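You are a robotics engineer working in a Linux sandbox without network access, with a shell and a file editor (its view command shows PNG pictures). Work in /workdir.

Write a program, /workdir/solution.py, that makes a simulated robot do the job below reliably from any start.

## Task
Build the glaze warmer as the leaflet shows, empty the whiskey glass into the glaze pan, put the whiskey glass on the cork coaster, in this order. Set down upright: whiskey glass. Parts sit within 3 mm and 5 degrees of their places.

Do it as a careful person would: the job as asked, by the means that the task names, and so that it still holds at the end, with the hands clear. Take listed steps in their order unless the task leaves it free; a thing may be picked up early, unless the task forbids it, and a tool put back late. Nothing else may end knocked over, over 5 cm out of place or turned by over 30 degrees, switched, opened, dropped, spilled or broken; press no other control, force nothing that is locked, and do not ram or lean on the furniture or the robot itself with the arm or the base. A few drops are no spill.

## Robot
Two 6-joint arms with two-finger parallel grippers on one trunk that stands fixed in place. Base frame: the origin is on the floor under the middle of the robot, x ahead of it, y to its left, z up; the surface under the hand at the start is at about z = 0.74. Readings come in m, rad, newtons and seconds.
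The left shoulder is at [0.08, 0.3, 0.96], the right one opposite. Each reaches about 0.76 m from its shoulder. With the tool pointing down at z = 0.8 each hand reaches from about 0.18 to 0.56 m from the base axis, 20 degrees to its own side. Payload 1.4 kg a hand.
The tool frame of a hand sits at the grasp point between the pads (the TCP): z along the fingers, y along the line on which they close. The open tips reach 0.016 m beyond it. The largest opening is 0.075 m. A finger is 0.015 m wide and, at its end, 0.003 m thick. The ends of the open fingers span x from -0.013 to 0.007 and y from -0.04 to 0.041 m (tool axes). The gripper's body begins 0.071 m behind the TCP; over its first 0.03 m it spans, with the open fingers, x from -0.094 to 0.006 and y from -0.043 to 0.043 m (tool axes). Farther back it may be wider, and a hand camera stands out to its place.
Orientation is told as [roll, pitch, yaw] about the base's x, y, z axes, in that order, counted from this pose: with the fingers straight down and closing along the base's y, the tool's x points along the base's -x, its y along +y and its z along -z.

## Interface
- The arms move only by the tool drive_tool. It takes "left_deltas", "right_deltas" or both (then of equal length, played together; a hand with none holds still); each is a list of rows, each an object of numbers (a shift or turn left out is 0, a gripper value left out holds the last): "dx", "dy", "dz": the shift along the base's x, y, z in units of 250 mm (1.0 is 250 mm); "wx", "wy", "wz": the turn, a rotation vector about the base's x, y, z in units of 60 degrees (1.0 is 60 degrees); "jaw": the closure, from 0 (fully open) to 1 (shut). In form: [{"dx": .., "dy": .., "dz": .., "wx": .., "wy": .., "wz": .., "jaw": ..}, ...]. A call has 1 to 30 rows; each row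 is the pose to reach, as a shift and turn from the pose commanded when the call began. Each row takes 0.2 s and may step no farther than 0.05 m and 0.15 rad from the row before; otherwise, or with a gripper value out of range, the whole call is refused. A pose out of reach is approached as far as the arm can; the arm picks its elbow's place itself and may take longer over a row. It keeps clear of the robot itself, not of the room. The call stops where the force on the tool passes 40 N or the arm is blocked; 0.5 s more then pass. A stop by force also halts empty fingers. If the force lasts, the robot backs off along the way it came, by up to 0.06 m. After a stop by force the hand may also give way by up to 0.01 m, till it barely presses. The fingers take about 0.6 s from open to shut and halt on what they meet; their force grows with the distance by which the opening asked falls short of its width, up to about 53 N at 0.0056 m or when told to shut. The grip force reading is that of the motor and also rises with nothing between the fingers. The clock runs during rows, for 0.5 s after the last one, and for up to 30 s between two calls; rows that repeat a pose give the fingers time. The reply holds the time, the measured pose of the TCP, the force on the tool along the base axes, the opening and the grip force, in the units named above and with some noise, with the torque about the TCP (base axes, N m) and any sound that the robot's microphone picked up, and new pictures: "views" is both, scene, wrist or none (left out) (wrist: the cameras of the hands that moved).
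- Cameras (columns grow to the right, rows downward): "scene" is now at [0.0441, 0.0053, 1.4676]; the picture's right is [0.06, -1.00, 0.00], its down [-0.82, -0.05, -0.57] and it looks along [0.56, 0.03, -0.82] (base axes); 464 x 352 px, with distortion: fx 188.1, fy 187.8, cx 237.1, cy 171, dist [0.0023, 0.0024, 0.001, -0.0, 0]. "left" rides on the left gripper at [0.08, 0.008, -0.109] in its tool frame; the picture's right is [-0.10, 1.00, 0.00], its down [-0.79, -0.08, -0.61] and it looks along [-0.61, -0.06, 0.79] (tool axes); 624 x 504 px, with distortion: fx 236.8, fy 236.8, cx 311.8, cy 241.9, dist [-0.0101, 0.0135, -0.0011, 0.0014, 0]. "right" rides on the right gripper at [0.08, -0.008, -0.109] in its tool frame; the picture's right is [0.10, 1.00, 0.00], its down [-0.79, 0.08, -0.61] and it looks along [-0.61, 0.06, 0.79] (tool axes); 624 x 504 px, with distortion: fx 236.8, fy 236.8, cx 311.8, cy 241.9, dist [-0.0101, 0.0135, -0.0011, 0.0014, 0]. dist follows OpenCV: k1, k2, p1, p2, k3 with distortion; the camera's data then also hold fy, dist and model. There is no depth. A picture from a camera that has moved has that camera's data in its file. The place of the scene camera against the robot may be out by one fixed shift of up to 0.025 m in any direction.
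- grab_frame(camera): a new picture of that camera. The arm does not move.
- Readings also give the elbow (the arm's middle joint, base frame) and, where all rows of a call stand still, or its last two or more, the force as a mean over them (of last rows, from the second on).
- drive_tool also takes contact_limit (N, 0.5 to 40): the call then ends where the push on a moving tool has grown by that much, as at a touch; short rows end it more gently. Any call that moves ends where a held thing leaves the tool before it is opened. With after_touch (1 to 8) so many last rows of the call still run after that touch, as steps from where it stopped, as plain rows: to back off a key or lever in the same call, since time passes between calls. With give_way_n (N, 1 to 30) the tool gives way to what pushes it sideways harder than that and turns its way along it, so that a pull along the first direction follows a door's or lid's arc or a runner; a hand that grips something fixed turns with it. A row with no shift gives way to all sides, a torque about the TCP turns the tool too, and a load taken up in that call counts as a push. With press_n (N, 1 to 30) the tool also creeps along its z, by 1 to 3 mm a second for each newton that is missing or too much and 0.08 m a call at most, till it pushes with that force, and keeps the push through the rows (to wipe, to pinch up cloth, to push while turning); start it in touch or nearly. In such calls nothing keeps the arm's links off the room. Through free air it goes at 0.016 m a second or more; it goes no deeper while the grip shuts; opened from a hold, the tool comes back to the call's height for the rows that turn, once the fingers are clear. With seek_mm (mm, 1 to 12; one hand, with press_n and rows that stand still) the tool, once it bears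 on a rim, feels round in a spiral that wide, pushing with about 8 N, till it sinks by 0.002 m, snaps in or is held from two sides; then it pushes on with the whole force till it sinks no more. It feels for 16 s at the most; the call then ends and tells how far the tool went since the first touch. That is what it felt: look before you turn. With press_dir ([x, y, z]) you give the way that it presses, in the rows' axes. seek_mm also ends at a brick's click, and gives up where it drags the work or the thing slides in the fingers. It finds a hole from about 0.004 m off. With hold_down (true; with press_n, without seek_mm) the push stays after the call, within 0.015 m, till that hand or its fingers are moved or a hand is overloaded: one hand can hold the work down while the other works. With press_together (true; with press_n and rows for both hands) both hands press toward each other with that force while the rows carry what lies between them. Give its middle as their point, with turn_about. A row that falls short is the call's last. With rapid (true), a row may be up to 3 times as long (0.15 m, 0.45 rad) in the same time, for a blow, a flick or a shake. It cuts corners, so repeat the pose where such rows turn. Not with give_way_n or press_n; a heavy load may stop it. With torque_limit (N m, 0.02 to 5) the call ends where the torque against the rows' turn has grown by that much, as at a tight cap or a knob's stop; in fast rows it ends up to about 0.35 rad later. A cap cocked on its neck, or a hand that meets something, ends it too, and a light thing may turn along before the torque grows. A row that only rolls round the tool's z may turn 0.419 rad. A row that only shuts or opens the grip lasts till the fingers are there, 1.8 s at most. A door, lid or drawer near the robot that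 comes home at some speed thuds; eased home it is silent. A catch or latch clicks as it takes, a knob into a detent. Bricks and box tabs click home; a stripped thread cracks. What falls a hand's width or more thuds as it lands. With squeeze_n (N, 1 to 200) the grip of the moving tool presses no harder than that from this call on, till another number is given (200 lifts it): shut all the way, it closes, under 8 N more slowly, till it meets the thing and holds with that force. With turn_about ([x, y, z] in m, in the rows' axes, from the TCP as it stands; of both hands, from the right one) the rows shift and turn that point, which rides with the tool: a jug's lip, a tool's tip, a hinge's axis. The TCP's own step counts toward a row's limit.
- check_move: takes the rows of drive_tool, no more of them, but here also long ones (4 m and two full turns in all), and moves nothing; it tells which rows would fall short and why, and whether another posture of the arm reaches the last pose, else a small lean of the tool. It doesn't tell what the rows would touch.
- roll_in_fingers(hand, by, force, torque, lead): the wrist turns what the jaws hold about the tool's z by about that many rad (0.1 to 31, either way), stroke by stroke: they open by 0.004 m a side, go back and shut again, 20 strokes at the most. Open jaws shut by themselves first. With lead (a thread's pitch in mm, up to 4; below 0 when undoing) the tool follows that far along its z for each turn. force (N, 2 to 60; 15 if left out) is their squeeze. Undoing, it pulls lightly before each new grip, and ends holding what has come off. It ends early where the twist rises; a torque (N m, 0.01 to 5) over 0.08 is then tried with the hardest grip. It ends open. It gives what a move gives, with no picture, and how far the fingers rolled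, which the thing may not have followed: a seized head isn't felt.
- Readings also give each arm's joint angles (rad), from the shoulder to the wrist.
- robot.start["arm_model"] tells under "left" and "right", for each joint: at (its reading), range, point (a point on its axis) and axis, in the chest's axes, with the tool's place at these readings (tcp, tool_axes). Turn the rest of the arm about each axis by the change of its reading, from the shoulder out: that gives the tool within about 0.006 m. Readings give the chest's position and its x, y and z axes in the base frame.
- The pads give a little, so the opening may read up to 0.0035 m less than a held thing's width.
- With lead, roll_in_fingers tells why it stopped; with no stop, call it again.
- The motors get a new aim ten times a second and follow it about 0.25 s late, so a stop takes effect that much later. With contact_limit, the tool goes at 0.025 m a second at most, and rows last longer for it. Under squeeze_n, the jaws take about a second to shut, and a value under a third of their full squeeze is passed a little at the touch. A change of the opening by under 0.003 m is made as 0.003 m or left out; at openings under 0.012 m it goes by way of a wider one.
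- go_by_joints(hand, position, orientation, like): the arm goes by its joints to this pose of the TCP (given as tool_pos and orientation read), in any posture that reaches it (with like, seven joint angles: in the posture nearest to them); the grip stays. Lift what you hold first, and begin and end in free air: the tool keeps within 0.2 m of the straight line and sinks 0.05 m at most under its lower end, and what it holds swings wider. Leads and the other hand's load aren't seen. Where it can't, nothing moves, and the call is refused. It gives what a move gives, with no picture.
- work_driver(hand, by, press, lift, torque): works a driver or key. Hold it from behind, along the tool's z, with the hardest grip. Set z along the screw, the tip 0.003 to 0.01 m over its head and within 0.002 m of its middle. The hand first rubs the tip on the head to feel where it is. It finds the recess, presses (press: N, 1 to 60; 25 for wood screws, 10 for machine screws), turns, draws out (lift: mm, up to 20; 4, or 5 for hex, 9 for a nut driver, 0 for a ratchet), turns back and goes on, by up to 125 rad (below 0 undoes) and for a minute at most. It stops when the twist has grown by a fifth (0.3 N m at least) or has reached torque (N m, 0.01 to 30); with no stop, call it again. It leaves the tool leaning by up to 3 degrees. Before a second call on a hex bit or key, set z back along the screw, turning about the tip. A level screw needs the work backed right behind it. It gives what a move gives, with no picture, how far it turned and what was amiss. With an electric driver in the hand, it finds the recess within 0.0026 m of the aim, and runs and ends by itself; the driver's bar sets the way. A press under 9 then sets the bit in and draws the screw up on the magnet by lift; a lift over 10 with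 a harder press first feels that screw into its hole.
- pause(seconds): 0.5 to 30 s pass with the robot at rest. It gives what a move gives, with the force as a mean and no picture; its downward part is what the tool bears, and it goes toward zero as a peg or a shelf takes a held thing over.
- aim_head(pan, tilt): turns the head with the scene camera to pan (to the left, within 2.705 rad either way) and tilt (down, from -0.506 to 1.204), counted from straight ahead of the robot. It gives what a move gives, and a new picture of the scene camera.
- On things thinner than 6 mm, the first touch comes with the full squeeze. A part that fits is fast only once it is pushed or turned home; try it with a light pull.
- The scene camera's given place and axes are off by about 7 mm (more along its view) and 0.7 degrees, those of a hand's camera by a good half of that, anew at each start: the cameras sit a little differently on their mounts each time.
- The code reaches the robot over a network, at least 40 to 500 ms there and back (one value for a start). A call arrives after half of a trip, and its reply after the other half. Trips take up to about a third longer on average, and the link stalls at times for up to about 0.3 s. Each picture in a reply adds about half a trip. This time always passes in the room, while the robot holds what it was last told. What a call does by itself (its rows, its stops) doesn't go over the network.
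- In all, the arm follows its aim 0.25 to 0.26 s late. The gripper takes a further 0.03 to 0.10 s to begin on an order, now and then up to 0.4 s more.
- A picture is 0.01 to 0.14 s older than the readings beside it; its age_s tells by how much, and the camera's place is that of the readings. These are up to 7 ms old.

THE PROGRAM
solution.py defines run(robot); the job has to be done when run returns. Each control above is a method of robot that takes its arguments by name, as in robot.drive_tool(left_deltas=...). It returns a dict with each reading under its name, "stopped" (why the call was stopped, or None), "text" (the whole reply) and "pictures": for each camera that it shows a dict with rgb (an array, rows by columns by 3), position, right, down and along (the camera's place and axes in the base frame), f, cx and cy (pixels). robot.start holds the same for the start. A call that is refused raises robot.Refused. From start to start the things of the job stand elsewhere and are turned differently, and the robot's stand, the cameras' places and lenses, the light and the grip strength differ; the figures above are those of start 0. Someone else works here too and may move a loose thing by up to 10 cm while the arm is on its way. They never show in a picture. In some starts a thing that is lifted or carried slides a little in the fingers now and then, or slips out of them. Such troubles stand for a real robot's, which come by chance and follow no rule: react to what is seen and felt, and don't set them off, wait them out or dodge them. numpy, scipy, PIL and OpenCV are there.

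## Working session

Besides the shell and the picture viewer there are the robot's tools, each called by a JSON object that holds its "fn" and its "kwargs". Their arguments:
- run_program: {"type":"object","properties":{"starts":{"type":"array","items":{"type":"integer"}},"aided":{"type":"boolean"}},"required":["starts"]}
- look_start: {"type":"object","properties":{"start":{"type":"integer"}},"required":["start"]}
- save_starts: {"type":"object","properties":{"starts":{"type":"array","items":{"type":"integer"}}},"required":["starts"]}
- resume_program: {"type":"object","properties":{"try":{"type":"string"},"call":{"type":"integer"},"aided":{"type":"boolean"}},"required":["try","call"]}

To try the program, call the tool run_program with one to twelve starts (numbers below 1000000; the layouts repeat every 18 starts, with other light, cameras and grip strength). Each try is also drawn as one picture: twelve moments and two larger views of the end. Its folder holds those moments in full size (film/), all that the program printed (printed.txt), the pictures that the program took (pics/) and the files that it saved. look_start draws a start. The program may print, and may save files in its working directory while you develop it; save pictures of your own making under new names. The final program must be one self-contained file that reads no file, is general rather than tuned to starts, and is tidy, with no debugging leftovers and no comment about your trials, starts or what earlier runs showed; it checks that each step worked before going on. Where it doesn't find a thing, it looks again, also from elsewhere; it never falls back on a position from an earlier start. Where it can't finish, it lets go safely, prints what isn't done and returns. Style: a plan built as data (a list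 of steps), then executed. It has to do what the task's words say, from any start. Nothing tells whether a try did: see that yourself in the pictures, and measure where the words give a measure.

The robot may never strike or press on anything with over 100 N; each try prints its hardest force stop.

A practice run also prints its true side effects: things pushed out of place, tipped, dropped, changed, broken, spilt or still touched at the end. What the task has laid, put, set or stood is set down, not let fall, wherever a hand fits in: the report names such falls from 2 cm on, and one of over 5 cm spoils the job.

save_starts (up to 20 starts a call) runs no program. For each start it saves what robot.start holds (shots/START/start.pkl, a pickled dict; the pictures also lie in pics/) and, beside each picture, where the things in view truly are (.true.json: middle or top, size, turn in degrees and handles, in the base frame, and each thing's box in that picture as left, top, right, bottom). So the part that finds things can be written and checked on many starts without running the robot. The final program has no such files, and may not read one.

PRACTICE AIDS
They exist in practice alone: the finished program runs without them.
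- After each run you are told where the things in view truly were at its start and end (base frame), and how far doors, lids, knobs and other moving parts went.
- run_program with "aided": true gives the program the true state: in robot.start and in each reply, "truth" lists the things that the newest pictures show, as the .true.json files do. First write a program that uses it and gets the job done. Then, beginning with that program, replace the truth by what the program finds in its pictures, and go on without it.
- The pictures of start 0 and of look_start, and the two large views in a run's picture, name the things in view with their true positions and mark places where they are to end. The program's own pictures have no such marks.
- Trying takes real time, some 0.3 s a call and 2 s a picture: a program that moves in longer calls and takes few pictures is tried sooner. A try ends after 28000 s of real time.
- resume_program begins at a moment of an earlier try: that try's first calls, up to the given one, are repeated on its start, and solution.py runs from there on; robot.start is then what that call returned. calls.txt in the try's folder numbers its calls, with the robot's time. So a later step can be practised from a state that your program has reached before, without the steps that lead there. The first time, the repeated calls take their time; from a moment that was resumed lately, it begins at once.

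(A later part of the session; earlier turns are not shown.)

View /workdir/v/m.png

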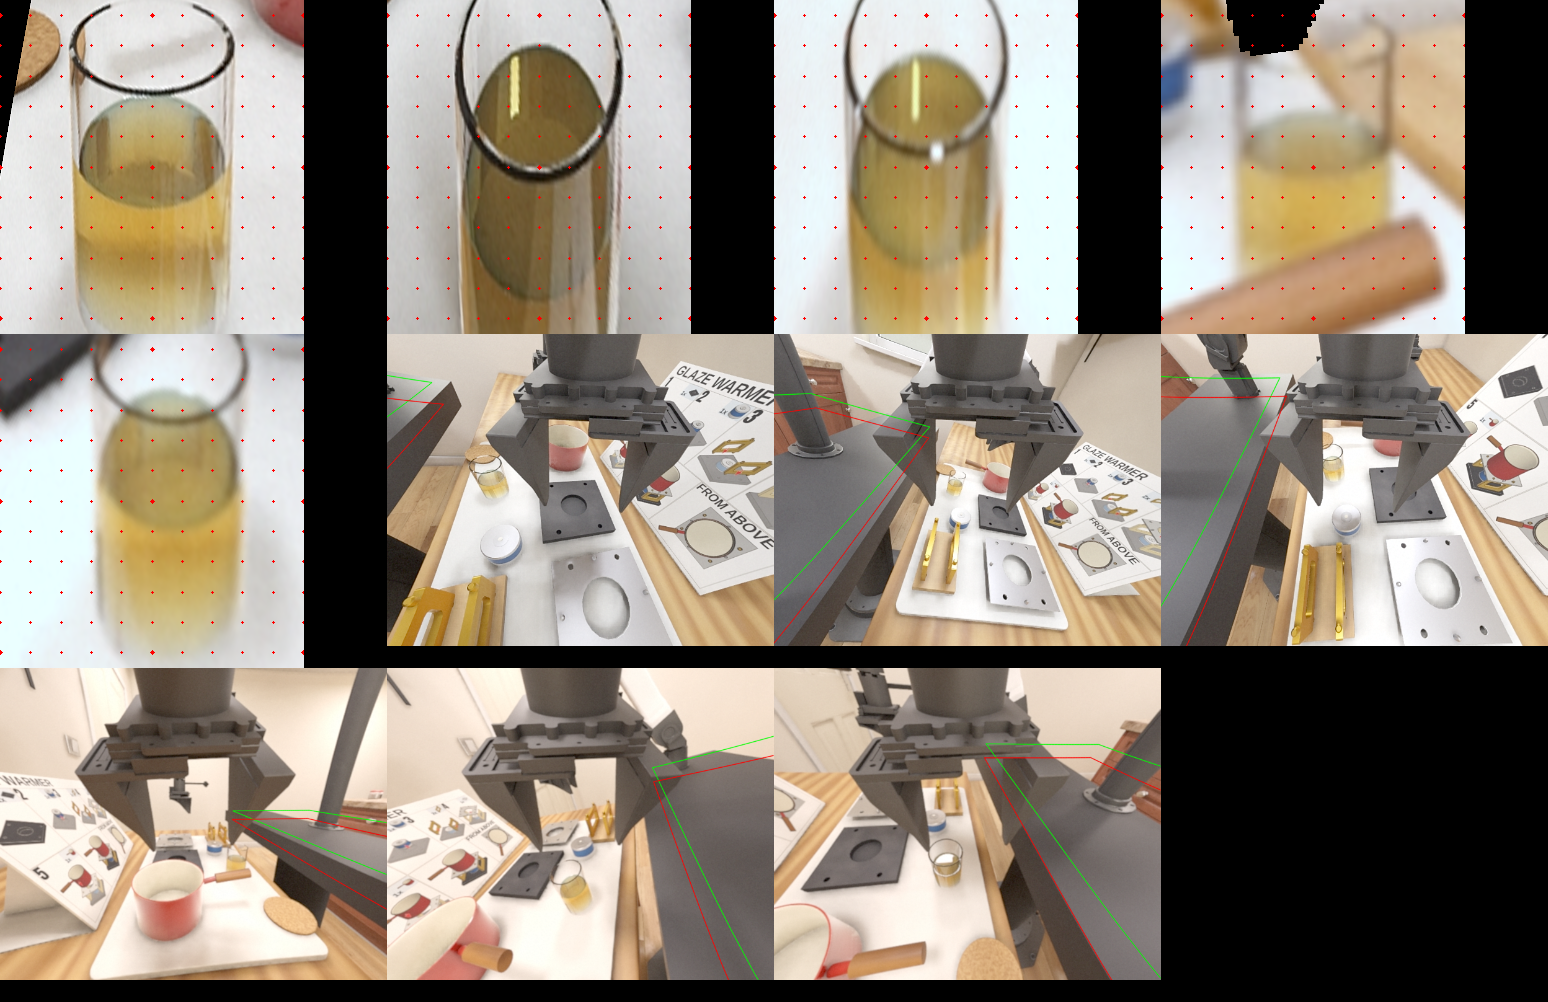

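```bash
cd /workdir; ls; cat build.sh; wc -l src/*.py; cat src/10_geometry.py src/20_shapes.py
```

```text
build.sh
dev
pics
runs
shots
solution.py
src
start0
v
#!/bin/bash
cd /workdir; cat src/*.py $1 > solution.py; python3 -m py_compile solution.py
   95 src/10_geometry.py
  275 src/20_shapes.py
  233 src/30_vision.py
  103 src/40_kinematics.py
  706 total
"""Builds the glaze warmer, empties the whiskey glass into its pan and sets the glass on the coaster.

Every part has a small 3D model whose edges are fitted to the pictures. The board and the parts on
it calibrate each arm as it works; a part in the hand is measured against the warmer and steered
into its place. Lengths are in metres, poses are 4 x 4 matrices in the base frame.
"""
import itertools

import cv2
import numpy as np
from scipy.spatial.transform import Rotation

# ------------------------------------------------------------------------------------------ poses

X_AXIS, Y_AXIS, UP = np.eye(3)
DEG = np.pi / 180
FINGERS_DOWN = np.diag([-1.0, 1.0, -1.0])


def norm(v):
    return np.linalg.norm(v, axis=-1)


def unit(v):
    v = np.asarray(v, float)
    return v / (norm(v)[..., None] + 1e-12)


def turn(vector):
    return cv2.Rodrigues(np.asarray(vector, float))[0]


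def turn_vector(R):
    return Rotation.from_matrix(R).as_rotvec()


def wrap(angle):
    return (angle + np.pi) % (2 * np.pi) - np.pi


def pose(position=(0, 0, 0), R=None):
    T = np.eye(4)
    T[:3, 3] = position
    if R is not None:
        T[:3, :3] = R
    return T


def upright(position, yaw=0.0):
    return pose(position, turn(UP * yaw))


def inverse(T):
    return pose(-T[:3, :3].T @ T[:3, 3], T[:3, :3].T)


def carry(T, points):
    return np.asarray(points) @ T[:3, :3].T + T[:3, 3]


def shifted(T, by):
    return pose(T[:3, 3] + by, T[:3, :3])


def nudged(T, twist):
    """T shifted by twist[:3] and turned about its own origin by twist[3:], in base axes."""
    return pose(T[:3, 3] + twist[:3], turn(twist[3:]) @ T[:3, :3])


def twist_between(A, B):
    """The twist that nudges A onto B."""
    return np.r_[B[:3, 3] - A[:3, 3], turn_vector(B[:3, :3] @ A[:3, :3].T)]


def yaw_of(T):
    return np.arctan2(T[1, 0] - T[0, 1], T[0, 0] + T[1, 1])


def tilt_of(T):
    return np.arccos(np.clip(T[2, 2], -1, 1))


def tool_axes(heading, lean):
    """Fingers closing level, leaning from straight down towards the given heading."""
    return turn(UP * heading) @ turn(-Y_AXIS * lean) @ FINGERS_DOWN


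def spread(shift, angle, axes=None):
    """Covariance of a twist from standard deviations along and about the given axes."""
    root = np.diag(np.r_[np.ones(3) * shift, np.ones(3) * angle] + 1e-6)
    if axes is not None:
        root = np.kron(np.eye(2), axes) @ root
    return root @ root.T


# ----------------------------------------------------------------------------------------- shapes

TABLE_Z, BOARD_Z = 0.740, 0.752
BASE_HEIGHT, RECESS_DEPTH = 0.017, 0.010
PEG_ALONG, PEG_ACROSS, PEG_LENGTH = 0.042, 0.060, 0.009
FRAME_HEIGHT, PLATE_THICKNESS = 0.062, 0.004
PAN_RADIUS, PAN_HEIGHT = 0.061, 0.078
GLASS_RADIUS, GLASS_HEIGHT, COASTER_HEIGHT = 0.027, 0.080, 0.006
HANDLE = np.array([[0.084, 0, 0.0690], [0.152, 0, 0.0765]])

# How red, green and blue change on crossing an edge inwards; ANY takes every change of colour.
DARK = -np.ones(3) / 3
YELLOW = np.array([0.5, 0.5, -1.0])
BLUE = np.array([-1.0, 0.0, 1.0])
RED = np.array([1.0, -0.7, -0.3])
ANY = np.zeros(3)

# Columns of a table of edge samples. A sample shows where both of its faces look at the camera.
AT, ALONG, INWARD, FACE, OTHER_FACE, COLOUR = (slice(i, i + 3) for i in range(0, 18, 3))
WEIGHT = 18


def edge_table(at, along, inward, face, other_face, colour, weight):
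    columns = [np.broadcast_to(c, at.shape) for c in (at, along, inward, face, other_face, colour)]
    return np.hstack(columns + [np.full((len(at), 1), float(weight))])


def carry_edges(T, edges):
    moved = edges.copy()
    moved[:, :15] = (edges[:, :15].reshape(-1, 3) @ T[:3, :3].T).reshape(-1, 15)
    moved[:, AT] += T[:3, 3]
    return moved


def line(a, b, count, margin=0.06):
    a, b = np.array(a, float), np.array(b, float)
    return a + np.linspace(margin, 1 - margin, count)[:, None] * (b - a), unit(b - a)


def circle(centre, radius, count):
    """Points, tangents and outward normals of a level circle."""
    angle = (np.arange(count) + 0.5) * 2 * np.pi / count
    out = np.c_[np.cos(angle), np.sin(angle), np.zeros(count)]
    return centre + radius * out, np.cross(UP, out), out


class Shape:
    """Edges that a camera can see on a part, and the solids that it fills."""

    def __init__(self):
        self.edges = np.zeros((0, 19))
        self.barrels = []
        self.solids = []

    def mark(self, at, along, inward, face, colour, weight=1.0, other_face=None):
        other_face = face if other_face is None else other_face
        self.edges = np.vstack([self.edges, edge_table(at, along, inward, face, other_face, colour, weight)])

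    def corner(self, at, along, a, b, colour, from_a=1.0, from_b=1.0, crease=0.0):
        """The edge between faces a and b: an outline seen from either one, a crease from both."""
        if from_a:
            self.mark(at, along, -b, a, colour, from_a, -b)
        if from_b:
            self.mark(at, along, -a, b, colour, from_b, -a)
        if crease:
            self.mark(at, along, -b, a, ANY, crease, b)

    def slab(self, half, bottom, top, colour, pitch, crease=0.0, foot=1.0, posts=0.0):
        """The edges of a box round the z axis."""
        for out in (X_AXIS, Y_AXIS, -X_AXIS, -Y_AXIS):
            side = np.cross(UP, out)
            middle, reach = out * (np.abs(out[:2]) @ half), side * (np.abs(side[:2]) @ half)
            count = max(4, int(2 * norm(reach) / pitch))
            at, along = line(middle - reach, middle + reach, count, 0.06 if count > 4 else 0.25)
            self.corner(at + UP * top, along, UP, out, colour, crease=crease)
            self.corner(at + UP * bottom, along, out, -UP, colour, foot, foot)
            if posts:
                at, along = line(middle + reach + UP * bottom, middle + reach + UP * top, int((top - bottom) / pitch))
                self.corner(at, along, out, side, colour, posts, posts, crease)

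    def disc(self, centre, radius, count, colour, weight=1.0):
        at, along, out = circle(np.array(centre, float), radius, count)
        self.mark(at, along, -out, UP, colour, weight)

    def hoop(self, z, radius, count, inward, colour, weight=1.0):
        at, along, out = circle(UP * z, radius, count)
        self.mark(at, along, inward, out, colour, weight)

    def barrel(self, a, b, radius, count, colour, weight=1.0):
        self.barrels.append((np.array(a, float), np.array(b, float), radius, count, colour, weight))

    def box(self, low, high):
        low, high = np.array(low, float), np.array(high, float)
        self.solids.append((False, (low + high) / 2, (high - low) / 2))

    def drum(self, radius, bottom, top, at=(0, 0)):
        self.solids.append((True, np.r_[at, (bottom + top) / 2], np.array([radius, radius, (top - bottom) / 2])))

    def edges_from(self, eye):
        """All edge samples, with the outlines that the round parts show to an eye."""
        tables = [self.edges]
        for a, b, radius, count, colour, weight in self.barrels:
            at, along = line(a, b, count, 0.1)
            across = eye - a - along * ((eye - a) @ along)
            if norm(across) > 1.2 * radius:
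                near, side = radius / norm(across), np.cross(along, unit(across))
                for sign in (1, -1):
                    out = unit(across) * near + sign * side * np.sqrt(1 - near ** 2)
                    view = unit(eye - at)
                    tables.append(edge_table(at + radius * out, along, -out, view, view, colour, weight))
        return np.vstack(tables)

    def distance(self, points):
        """Signed distance of points from the solids."""
        nearest = np.full(len(points), np.inf)
        for round_, centre, half in self.solids:
            d = np.abs(points - centre)
            d = np.c_[norm(d[:, :2]) - half[0], d[:, 2] - half[2]] if round_ else d - half
            nearest = np.minimum(nearest, norm(np.maximum(d, 0)) + np.minimum(d.max(1), 0))
        return nearest

    def hides(self, points, eye, grow):
        """Which points lie behind or in the solids, grown by a margin, as seen from an eye."""
        hidden = np.zeros(len(points), bool)
        ray = eye - points + 1e-9
        for round_, centre, half in self.solids:
            start, half = points - centre, half + grow
            a, b = (-half - start) / ray, (half - start) / ray
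            enter, leave = np.minimum(a, b).max(1), np.maximum(a, b).min(1)
            if round_:
                square = (ray[:, :2] ** 2).sum(1)
                middle = -(start[:, :2] * ray[:, :2]).sum(1) / square
                chord = np.sqrt(np.maximum(middle ** 2 - ((start[:, :2] ** 2).sum(1) - half[..., 0] ** 2) / square, 0))
                enter, leave = np.maximum(enter, middle - chord), np.minimum(leave, middle + chord)
            hidden |= (enter < leave) & (leave > 0) & (enter < 1)
        return hidden


def peg_holes():
    return [np.array([a * PEG_ALONG, b * PEG_ACROSS, 0]) for a in (-1, 1) for b in (-1, 1)]


def board_shape():
    s = Shape()
    s.slab((0.170, 0.280), -0.012, 0, -YELLOW, 0.012, foot=0.3)
    s.box((-0.170, -0.280, -0.012), (0.170, 0.280, 0))
    return s


def rack_shape():
    s = Shape()
    s.slab((0.065, 0.040), 0, 0.014, YELLOW, 0.008, foot=0.0)
    s.box((-0.065, -0.040, 0), (0.065, 0.040, 0.014))
    return s


def base_shape():
    s = Shape()
    s.slab((0.0724, 0.0724), 0, BASE_HEIGHT, DARK, 0.006, crease=0.4, foot=0.2)
    for hole in peg_holes():
        s.disc(hole + UP * BASE_HEIGHT, 0.0042, 10, DARK)
    at, along, out = circle(UP * BASE_HEIGHT, 0.0285, 36)
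    s.mark(at, along, -out, UP, DARK, 1.0, -out)
    s.box((-0.073, -0.073, 0), (0.073, 0.073, BASE_HEIGHT))
    return s


def can_shape():
    s = Shape()
    s.hoop(0.0150, 0.0282, 40, UP, BLUE)
    s.hoop(0.0345, 0.0282, 40, -UP, BLUE)
    s.barrel(UP * 0.015, UP * 0.0345, 0.028, 6, BLUE)
    at, along, out = circle(UP * 0.0402, 0.0269, 40)
    s.mark(at, along, -out, UP, ANY, 0.7, -out)
    s.drum(0.028, 0, 0.040)
    return s


def frame_shape():
    """Long axis along x, origin under the middle of the lower bar."""
    s = Shape()
    s.slab((0.054, 0.004), 0, FRAME_HEIGHT, YELLOW, 0.005, crease=0.4, foot=0.7, posts=1.0)
    for face in (Y_AXIS, -Y_AXIS):
        for wall, a, b, count in ((UP, (-0.028, 0, 0.015), (0.028, 0, 0.015), 10),
                                  (-UP, (-0.028, 0, 0.047), (0.028, 0, 0.047), 10),
                                  (X_AXIS, (-0.036, 0, 0.023), (-0.036, 0, 0.039), 4),
                                  (-X_AXIS, (0.036, 0, 0.023), (0.036, 0, 0.039), 4)):
            at, along = line(a, b, count)
            s.corner(at + face * 0.004, along, face, wall, YELLOW, crease=0.4)
    for x in (-PEG_ALONG, PEG_ALONG):
        s.disc((x, 0, FRAME_HEIGHT + 0.0075), 0.0038, 10, ANY, 0.5)
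        s.barrel((x, 0, -0.007), (x, 0, -0.001), 0.0038, 3, YELLOW, 0.5)
        s.drum(0.004, -PEG_LENGTH, FRAME_HEIGHT + PEG_LENGTH, (x, 0))
        s.box((x * 45 / 42 - 0.009, -0.004, 0), (x * 45 / 42 + 0.009, 0.004, FRAME_HEIGHT))
    s.box((-0.054, -0.004, 0), (0.054, 0.004, 0.015))
    s.box((-0.054, -0.004, 0.047), (0.054, 0.004, FRAME_HEIGHT))
    return s


def plate_shape():
    s = Shape()
    s.slab((0.073, 0.073), 0, PLATE_THICKNESS, ANY, 0.006, crease=0.5)
    s.disc(UP * PLATE_THICKNESS, 0.035, 40, ANY)
    for hole in peg_holes():
        s.disc(hole + UP * PLATE_THICKNESS, 0.0044, 10, ANY)
    s.box((-0.073, -0.073, 0), (0.073, 0.073, PLATE_THICKNESS))
    return s


def pan_shape():
    """Origin under the middle of the bowl, handle along x."""
    s = Shape()
    s.disc(UP * PAN_HEIGHT, 0.0605, 72, -RED)
    s.hoop(0.002, 0.0588, 60, UP, RED)
    s.barrel(UP * 0.008, UP * 0.072, 0.060, 8, RED, 0.3)
    s.barrel(*HANDLE, 0.0105, 12, ANY)
    s.drum(PAN_RADIUS, 0, PAN_HEIGHT)
    s.box((0.061, -0.0105, 0.058), (0.152, 0.0105, 0.087))
    return s


def glass_shape():
    s = Shape()
    s.disc(UP * GLASS_HEIGHT, 0.0269, 40, DARK)
    s.disc(UP * GLASS_HEIGHT, 0.0246, 40, -DARK)
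    s.barrel(UP * 0.008, UP * 0.060, 0.0265, 10, ANY, 0.5)
    s.drum(GLASS_RADIUS, 0, GLASS_HEIGHT)
    return s


def coaster_shape():
    s = Shape()
    at, along, out = circle(UP * 0.0053, 0.042, 56)
    s.mark(at, along, -out, UP, ANY)
    s.drum(0.042, 0, COASTER_HEIGHT)
    return s


# Outline of each open finger of the right hand in tool axes: up the inner side, round the tip and
# down the outer side. The left hand is its mirror image.
FINGER_OUTLINES = 1e-3 * np.array([
    [[-48.0, -39.8, -32.7], [-9.9, -37.7, 12.0], [4.0, -38.3, 18.0], [5.7, -40.6, 16.4],
     [6.0, -45.3, -11.6], [4.9, -62.0, -48.5], [4.5, -62.3, -68.1]],
    [[-55.6, 39.6, -41.6], [-8.9, 37.0, 12.9], [4.1, 37.6, 17.5], [5.8, 39.8, 16.3],
     [5.9, 44.6, -11.2], [6.3, 62.0, -53.4], [6.8, 61.5, -60.6]]])
WIDEST = 0.075


def finger_outlines(side, opening):
    outlines = FINGER_OUTLINES * [1, -side, 1]
    return outlines + np.sign(outlines) * Y_AXIS * (opening - WIDEST) / 2


def fingers_shape(side, opening):
    s = Shape()
    for outline in finger_outlines(side, opening):
        inside = outline[[0, 1, 4, 5]].mean(0)
        for a, b, count in zip(outline, outline[1:], (14, 4, 2, 8, 14, 6)):
            at, along = line(a, b, count, 0.3 if count == 2 else 0.12)
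            s.mark(at, along, unit(inside - (a + b) / 2), np.array([0.6, 0, -0.8]), DARK)
    return s


class Thing:
    def __init__(self, name, shape, where=None):
        self.name, self.shape, self.pose = name, shape, where

    @property
    def position(self):
        return self.pose[:3, 3]

    def distance(self, points):
        return self.shape.distance(carry(inverse(self.pose), points))
```

```bash
cd /workdir; cat src/30_vision.py src/40_kinematics.py
```

```text
# ----------------------------------------------------------------------------------------- vision

def white_balanced(rgb):
    """The picture with its palest bright parts made grey and given a set brightness."""
    pixels = rgb[::4, ::4].reshape(-1, 3).astype(np.float32)
    pixels = pixels[pixels.mean(1) >= np.percentile(pixels.mean(1), 70)]
    warmth = (pixels[:, 0] - pixels[:, 2]) / (pixels.sum(1) + 1)
    white = np.median(pixels[warmth <= np.percentile(warmth, 30)], axis=0)
    return rgb.astype(np.float32) * (220 / np.maximum(white, 60))


class Shot:
    """A picture with its lens and the best known pose of its camera."""

    def __init__(self, picture):
        self.image = white_balanced(np.asarray(picture["rgb"]))
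        u, _, vt = np.linalg.svd(np.array([picture["right"], picture["down"], picture["along"]]).T)
        self.stated = pose(picture["position"], u @ vt)
        self.pose = self.stated
        self.focal = np.array([picture["f"], picture.get("fy", picture["f"])])
        self.centre = np.array([picture["cx"], picture["cy"]])
        self.lens = np.array(picture.get("dist", np.zeros(5)), float)
        self.size = np.array(self.image.shape[1::-1])
        self.covered = np.zeros(self.image.shape[:2], np.uint8)

    @property
    def eye(self):
        return self.pose[:3, 3]

    def project(self, points):
        v = (points - self.eye) @ self.pose[:3, :3]
        depth = np.maximum(v[..., 2], 1e-3)
        x, y = np.clip(v[..., 0] / depth, -3, 3), np.clip(v[..., 1] / depth, -3, 3)
        k1, k2, p1, p2, k3 = self.lens
        r = np.minimum(x * x + y * y, 4)
        gain = 1 + r * (k1 + r * (k2 + r * k3))
        flat = np.stack([x * gain + 2 * p1 * x * y + p2 * (r + 2 * x * x),
                         y * gain + 2 * p2 * x * y + p1 * (r + 2 * y * y)], -1)
        return flat * self.focal + self.centre

    def shows(self, pixels):
        inside = ((pixels > 3) & (pixels < self.size - 4)).all(-1)
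        index = np.clip(np.rint(pixels), 0, self.size - 1).astype(int)
        return inside & (self.covered[index[..., 1], index[..., 0]] == 0)

    def cover_gripper(self, tool, side, opening):
        """Leaves out the pixels that the hand's own fingers and body take up."""
        body = np.array([[0.005, y, -0.060] for y in (-0.05, 0.05)])
        for outline in (*finger_outlines(side, opening), body):
            pixels = self.project(carry(tool, outline))
            down = pixels[[0, -1]] * [1, 0] + [0, self.size[1]]
            cv2.fillPoly(self.covered, [np.rint(np.vstack([pixels, down[::-1]])).astype(np.int32)], 1)
        self.covered = cv2.dilate(self.covered, np.ones((7, 7), np.uint8))

    def normals(self, edges, at):
        """Pixels of the edge samples at these points and the unit normals that point inwards."""
        pixels = self.project(at)
        along = unit(self.project(at + 1e-4 * edges[..., ALONG]) - pixels)
        normal = along[..., ::-1] * [-1, 1]
        inward = self.project(at + 1e-4 * edges[..., INWARD]) - pixels
        return pixels, normal * np.where((normal * inward).sum(-1) < 0, -1, 1)[..., None]

    def visible_edges(self, things, scenery=()):
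        """The edge samples of the things that face the camera and that nothing hides."""
        tables = []
        for thing in things:
            eye = carry(inverse(thing.pose), self.eye)
            edges = thing.shape.edges_from(eye)
            view = unit(eye - edges[:, AT])
            edges = edges[((view * edges[:, FACE]).sum(1) > 0.03) & ((view * edges[:, OTHER_FACE]).sum(1) > 0)]
            edges = carry_edges(thing.pose, edges[~thing.shape.hides(edges[:, AT], eye, -0.0025)])
            edges = edges[self.shows(self.project(edges[:, AT]))]
            for other in scenery:
                if other is not thing and other.pose is not None and len(edges):
                    back = inverse(other.pose)
                    points = carry(back, edges[:, AT])
                    touching = other.shape.distance(points) < 0.003
                    margin = np.where(touching, -0.0015, 0.002)[:, None]
                    edges = edges[~other.shape.hides(points, carry(back, self.eye), margin)]
            tables.append(edges)
        return np.vstack(tables)

    def colours(self, pixels):
        pixels = pixels.astype(np.float32)
        return cv2.remap(self.image, pixels[..., 0], pixels[..., 1], cv2.INTER_LINEAR,
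                         borderMode=cv2.BORDER_REPLICATE)

    def contrast_across(self, edges, pixels, normals, reach):
        """Offsets along each normal, in half pixels, and the wanted contrast at each of them."""
        offsets = np.arange(-reach - 1, reach + 1.1, 0.5)
        middle = pixels[:, None] + normals[:, None] * offsets[:, None]
        along = (normals[:, ::-1] * [-1, 1])[:, None]
        profile = sum(self.colours(middle + k * along) for k in (-1, 0, 1)) / 3
        strength = contrast(profile[:, 4:] - profile[:, :-4], edges[:, None, COLOUR])
        return offsets[2:-2], strength * self.shows(middle[:, 2:-2])

    def nearest_edges(self, edges, pixels, normals, reach):
        """Offset of the best matching edge along each normal, and how clear that edge is (0 to 1)."""
        offsets, strength = self.contrast_across(edges, pixels, normals, reach)
        middle = strength[:, 1:-1]
        peaks = (middle >= strength[:, :-2]) & (middle > strength[:, 2:]) & (middle > 4)
        merit = peaks * np.sqrt(np.abs(middle)) * np.exp(-(offsets[1:-1] / reach) ** 2)
        best, rows = merit.argmax(1) + 1, np.arange(len(edges))
        a, b, c = (strength[rows, best + k] for k in (-1, 0, 1))
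        offset = offsets[best] + np.clip(0.25 * (a - c) / np.minimum(a - 2 * b + c, -1e-6), -0.25, 0.25)
        return offset, peaks.any(1) * np.clip(b / 12, 0, 1)

    def pixel_rates(self, at, normals, pivot):
        """How far each sample moves along its normal per unit of a twist about the pivot."""
        pixels = self.project(at)
        rates = np.stack([((self.project(at + 1e-5 * axis) - pixels) * normals).sum(1) / 1e-5
                          for axis in np.eye(3)], 1)
        return np.c_[rates, np.cross(at - pivot, rates)]


def contrast(change, colour):
    return np.where(colour.any(-1), (change * colour).sum(-1), norm(change) / 1.7)


class Fit:
    """A twist found in a picture, its covariance, and the weight of edges in view and matched."""

    def __init__(self, twist, covariance, in_view=0.0, matched=0.0):
        self.twist, self.covariance, self.in_view, self.matched = twist, covariance, in_view, matched

    @property
    def share(self):
        return self.matched / max(self.in_view, 1e-9)

    def holds(self, share=0.5, matched=15):
        return self.share >= share and self.matched >= matched


def fit_edges(shot, things, scenery, prior, move_camera=False):
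    """Moves the camera, or else the one given thing, until the edges lie on those in the picture."""
    mover = shot if move_camera else things[0]
    origin, sign = mover.pose, -1 if move_camera else 1
    stiffness = np.linalg.inv(prior)

    def sample(twist):
        mover.pose = nudged(origin, twist)
        edges = shot.visible_edges(things, scenery)
        pixels, normals = shot.normals(edges, edges[:, AT])
        return edges, pixels, normals, sign * shot.pixel_rates(edges[:, AT], normals, mover.pose[:3, 3])

    def refine(twist):
        result = Fit(twist, prior)
        for reach in (4, 3, 2, 2):
            edges, pixels, normals, rates = sample(twist)
            if len(edges) < 6:
                return result
            offset, clarity = shot.nearest_edges(edges, pixels, normals, reach)
            step = np.zeros(6)
            for _ in range(4):
                weight = edges[:, WEIGHT] * clarity / (1 + ((offset - rates @ step) * 3 / reach) ** 2) ** 2
                information = rates.T @ (rates * weight[:, None]) + stiffness
                step = np.linalg.solve(information, rates.T @ (weight * offset) - stiffness @ twist)
            twist = twist + step
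            close = np.exp(-((offset - rates @ step) / 1.1) ** 4) * clarity
            result = Fit(twist, np.linalg.inv(information), edges[:, WEIGHT].sum(), close @ edges[:, WEIGHT])
        return result

    fits = [refine(twist) for twist in likely_twists(shot, *sample(np.zeros(6)), prior)]
    best = max(fits, key=lambda f: 1.3 * f.matched - 0.3 * f.in_view - 0.5 * f.twist @ stiffness @ f.twist)
    mover.pose = nudged(origin, best.twist)
    return best


def likely_twists(shot, edges, pixels, normals, rates, prior):
    """Starting points for a fit: draws from the prior, narrowed round by round to the best ones."""
    if len(edges) < 6:
        return [np.zeros(6)]
    root = np.linalg.cholesky(prior)
    rates = (rates @ root).astype(np.float32)
    wander = float(np.sqrt(np.mean((rates ** 2).sum(1))))
    offsets, strength = shot.contrast_across(edges, pixels, normals, int(np.clip(4 * wander, 6, 90)))
    merit = (np.sqrt(np.clip(strength / 40, 0, 1)) * edges[:, WEIGHT, None]).astype(np.float32)
    rng = np.random.default_rng(0)
    draws, width = rng.normal(0, 1.3, (2500, 6)), 0.35
    while True:
        blurred = cv2.GaussianBlur(merit, (0, 1), max(1.0, 2 * width * wander))
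        index = np.clip(2 * (draws @ rates.T - offsets[0]) + 0.5, 0, len(offsets) - 1).astype(int)
        score = blurred[np.arange(len(edges)), index].sum(1) - 0.15 * (draws ** 2).sum(1)
        draws = draws[np.argsort(-score)]
        if width * wander < 0.5:
            break
        draws = np.repeat(draws[:100], 15, axis=0) + rng.normal(0, 0.8 * width, (1500, 6))
        width *= 0.65
    picks = []
    for draw in draws[:400]:
        if len(picks) < 3 and all(np.sqrt(np.mean((rates @ (draw - p)) ** 2)) > 1.2 for p in picks):
            picks.append(draw)
    return [root @ draw for draw in picks] + [np.zeros(6)]


def edge_votes(shot, thing, places, yaws, blur=1.0):
    """For each place and yaw of an upright thing: the contrast on its edges, and their weight."""
    votes, weights = np.zeros(len(places)), np.zeros(len(places))
    tiles = np.c_[np.floor(places[:, :2] / 0.06), yaws]
    _, group = np.unique(tiles, axis=0, return_inverse=True)
    for members in (np.flatnonzero(group.ravel() == g) for g in range(group.max() + 1)):
        middle = places[members].mean(0)
        probe = Thing(thing.name, thing.shape, upright(middle, yaws[members[0]]))
        edges = shot.visible_edges([probe])
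        edges = edges[::1 + len(edges) // 70]
        if len(edges):
            normals = shot.normals(edges, edges[:, AT])[1]
            pixels = shot.project(edges[:, AT] + (places[members] - middle)[:, None])
            change = shot.colours(pixels + blur * normals) - shot.colours(pixels - blur * normals)
            weight = edges[:, WEIGHT] * shot.shows(pixels)
            votes[members] = (np.clip(contrast(change, edges[:, COLOUR]) / 25, 0, 1) * weight).sum(1)
            weights[members] = weight.sum(1)
    return votes, weights


def likely_places(shots, thing, places, yaws=(0.0,), blur=1.0, count=4):
    """The best few upright poses of a thing among the given places and yaws, over all shots."""
    every_yaw, places = np.repeat(yaws, len(places)), np.tile(places, (len(yaws), 1))
    votes, weights = np.sum([edge_votes(shot, thing, places, every_yaw, blur) for shot in shots], axis=0)
    score = votes / (weights + 0.3 * weights.max() + 1e-9)
    found = []
    for _ in range(count):
        best = score.argmax()
        found.append(upright(places[best], every_yaw[best]))
        score[norm(places - places[best]) < 0.02] = -1
    return found


def grid(centre, half_x, half_y, pitch):
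    x, y = np.meshgrid(np.arange(-half_x, half_x + 1e-9, pitch), np.arange(-half_y, half_y + 1e-9, pitch))
    return centre + np.c_[x.ravel(), y.ravel(), np.zeros(x.size)]


# ------------------------------------------------------------------------------------- kinematics

JOINTS = [0, 1, 3, 4, 5, 6]


class Chain:
    """An arm as its motors tell it."""

    def __init__(self, model, chest):
        self.home = np.array(model["at"])[JOINTS]
        self.limits = np.array(model["range"])[JOINTS]
        self.points = carry(chest, np.array(model["point"])[JOINTS])
        self.axes = unit(np.array(model["axis"])[JOINTS]) @ chest[:3, :3].T
        u, _, vt = np.linalg.svd(np.array(model["tool_axes"]).T)
        self.tool = chest @ pose(model["tcp"], u @ vt)

    def forward(self, angles):
        """The tool's pose, and a point on each joint's axis with that axis."""
        R, t, points, axes = np.eye(3), np.zeros(3), np.zeros((6, 3)), np.zeros((6, 3))
        for i, change in enumerate(angles - self.home):
            points[i], axes[i] = R @ self.points[i] + t, R @ self.axes[i]
            R = R @ turn(self.axes[i] * change)
            t = points[i] - R @ self.points[i]
        return pose(t, R) @ self.tool, points, axes

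    def solve(self, target, angles, tolerance=3e-5):
        """Joint angles for a tool pose, or None where it is out of reach."""
        best = np.inf
        for _ in range(40):
            tool, points, axes = self.forward(angles)
            error = np.r_[target[:3, 3] - tool[:3, 3], 0.2 * cv2.Rodrigues(target[:3, :3] @ tool[:3, :3].T)[0][:, 0]]
            if norm(error) < tolerance:
                return angles
            if abs(norm(error) - best) < 0.002 * best < np.inf:
                return None
            best = norm(error)
            rates = np.vstack([np.cross(axes, tool[:3, 3] - points).T, 0.2 * axes.T])
            step = np.linalg.solve(rates.T @ rates + 1e-5 * np.eye(6), rates.T @ error)
            angles = np.clip(angles + step * min(1, 0.5 / (np.abs(step).max() + 1e-12)), *self.limits.T)
        return None

    def slack(self, angles):
        """How far the nearest joint is from its end, or the elbow from being stretched."""
        return min((angles - self.limits[:, 0]).min(), (self.limits[:, 1] - angles).min(), angles[2] - 0.30)


class Calibration:
    """A Kalman filter for where the tool truly is at given joint readings.

    Its state holds joint offsets, a shift and tilt of the shoulder, a twist of the tool, the sag of
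    shoulder and elbow, and a remainder that holds only near the present posture.
    """

    OFFSETS, SHOULDER, TOOL, SAG, LOCAL = slice(0, 6), slice(6, 12), slice(12, 18), slice(18, 20), slice(20, 26)
    LOCAL_SPREAD = np.r_[[0.0015] * 3, [0.003] * 3]

    def __init__(self, chain):
        self.chain = chain
        self.state = np.zeros(26)
        self.covariance = np.diag(np.r_[0.012, 0.012, 0.015, 0.035, 0.035, 0.035,
                                        0.010, 0.010, 0.005, 0.003, 0.003, 0.001,
                                        [0.0015] * 3, [0.003] * 3, 0.02, 0.03, self.LOCAL_SPREAD] ** 2)

    def tool(self, angles, state=None):
        state = self.state if state is None else state
        points = self.chain.forward(angles)[1]
        levers = norm(points[4, :2] - points[[1, 2], :2]) - [0.4, 0.25]
        sag = np.r_[0, state[self.SAG] * levers, 0, 0, 0]
        shoulder = pose(self.chain.points[0])
        tool = self.chain.forward(angles + state[self.OFFSETS] + sag)[0]
        tool = nudged(shoulder, state[self.SHOULDER]) @ inverse(shoulder) @ tool @ nudged(pose(), state[self.TOOL])
        return nudged(tool, state[self.LOCAL])

    def angles_for(self, target, angles):
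        """Joint readings that truly put the tool at a pose, or None where it is out of reach."""
        for _ in range(3):
            error = twist_between(self.tool(angles), self.chain.forward(angles)[0])
            angles = self.chain.solve(nudged(target, error), angles)
            if angles is None:
                break
        return angles

    def rates(self, angles, mount):
        """Twist of the camera per unit of each state."""
        camera = self.tool(angles) @ mount
        return np.array([twist_between(camera, self.tool(angles, self.state + 1e-5 * e) @ mount) / 1e-5
                         for e in np.eye(len(self.state))]).T

    def age(self, distance):
        """Forgets the local remainder as the hand moves on."""
        keep = np.ones(len(self.state))
        keep[self.LOCAL] = 0.97 * np.exp(-distance / 0.2)
        self.state *= keep
        self.covariance *= np.outer(keep, keep)
        self.covariance[self.LOCAL, self.LOCAL] += np.diag((1 - keep[self.LOCAL] ** 2) * self.LOCAL_SPREAD ** 2)

    def learn(self, rates, fit):
        prior = rates @ self.covariance @ rates.T
        gain = self.covariance @ rates.T @ np.linalg.inv(prior)
        self.state = self.state + gain @ fit.twist
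        self.covariance = self.covariance - gain @ (prior - fit.covariance) @ gain.T
```

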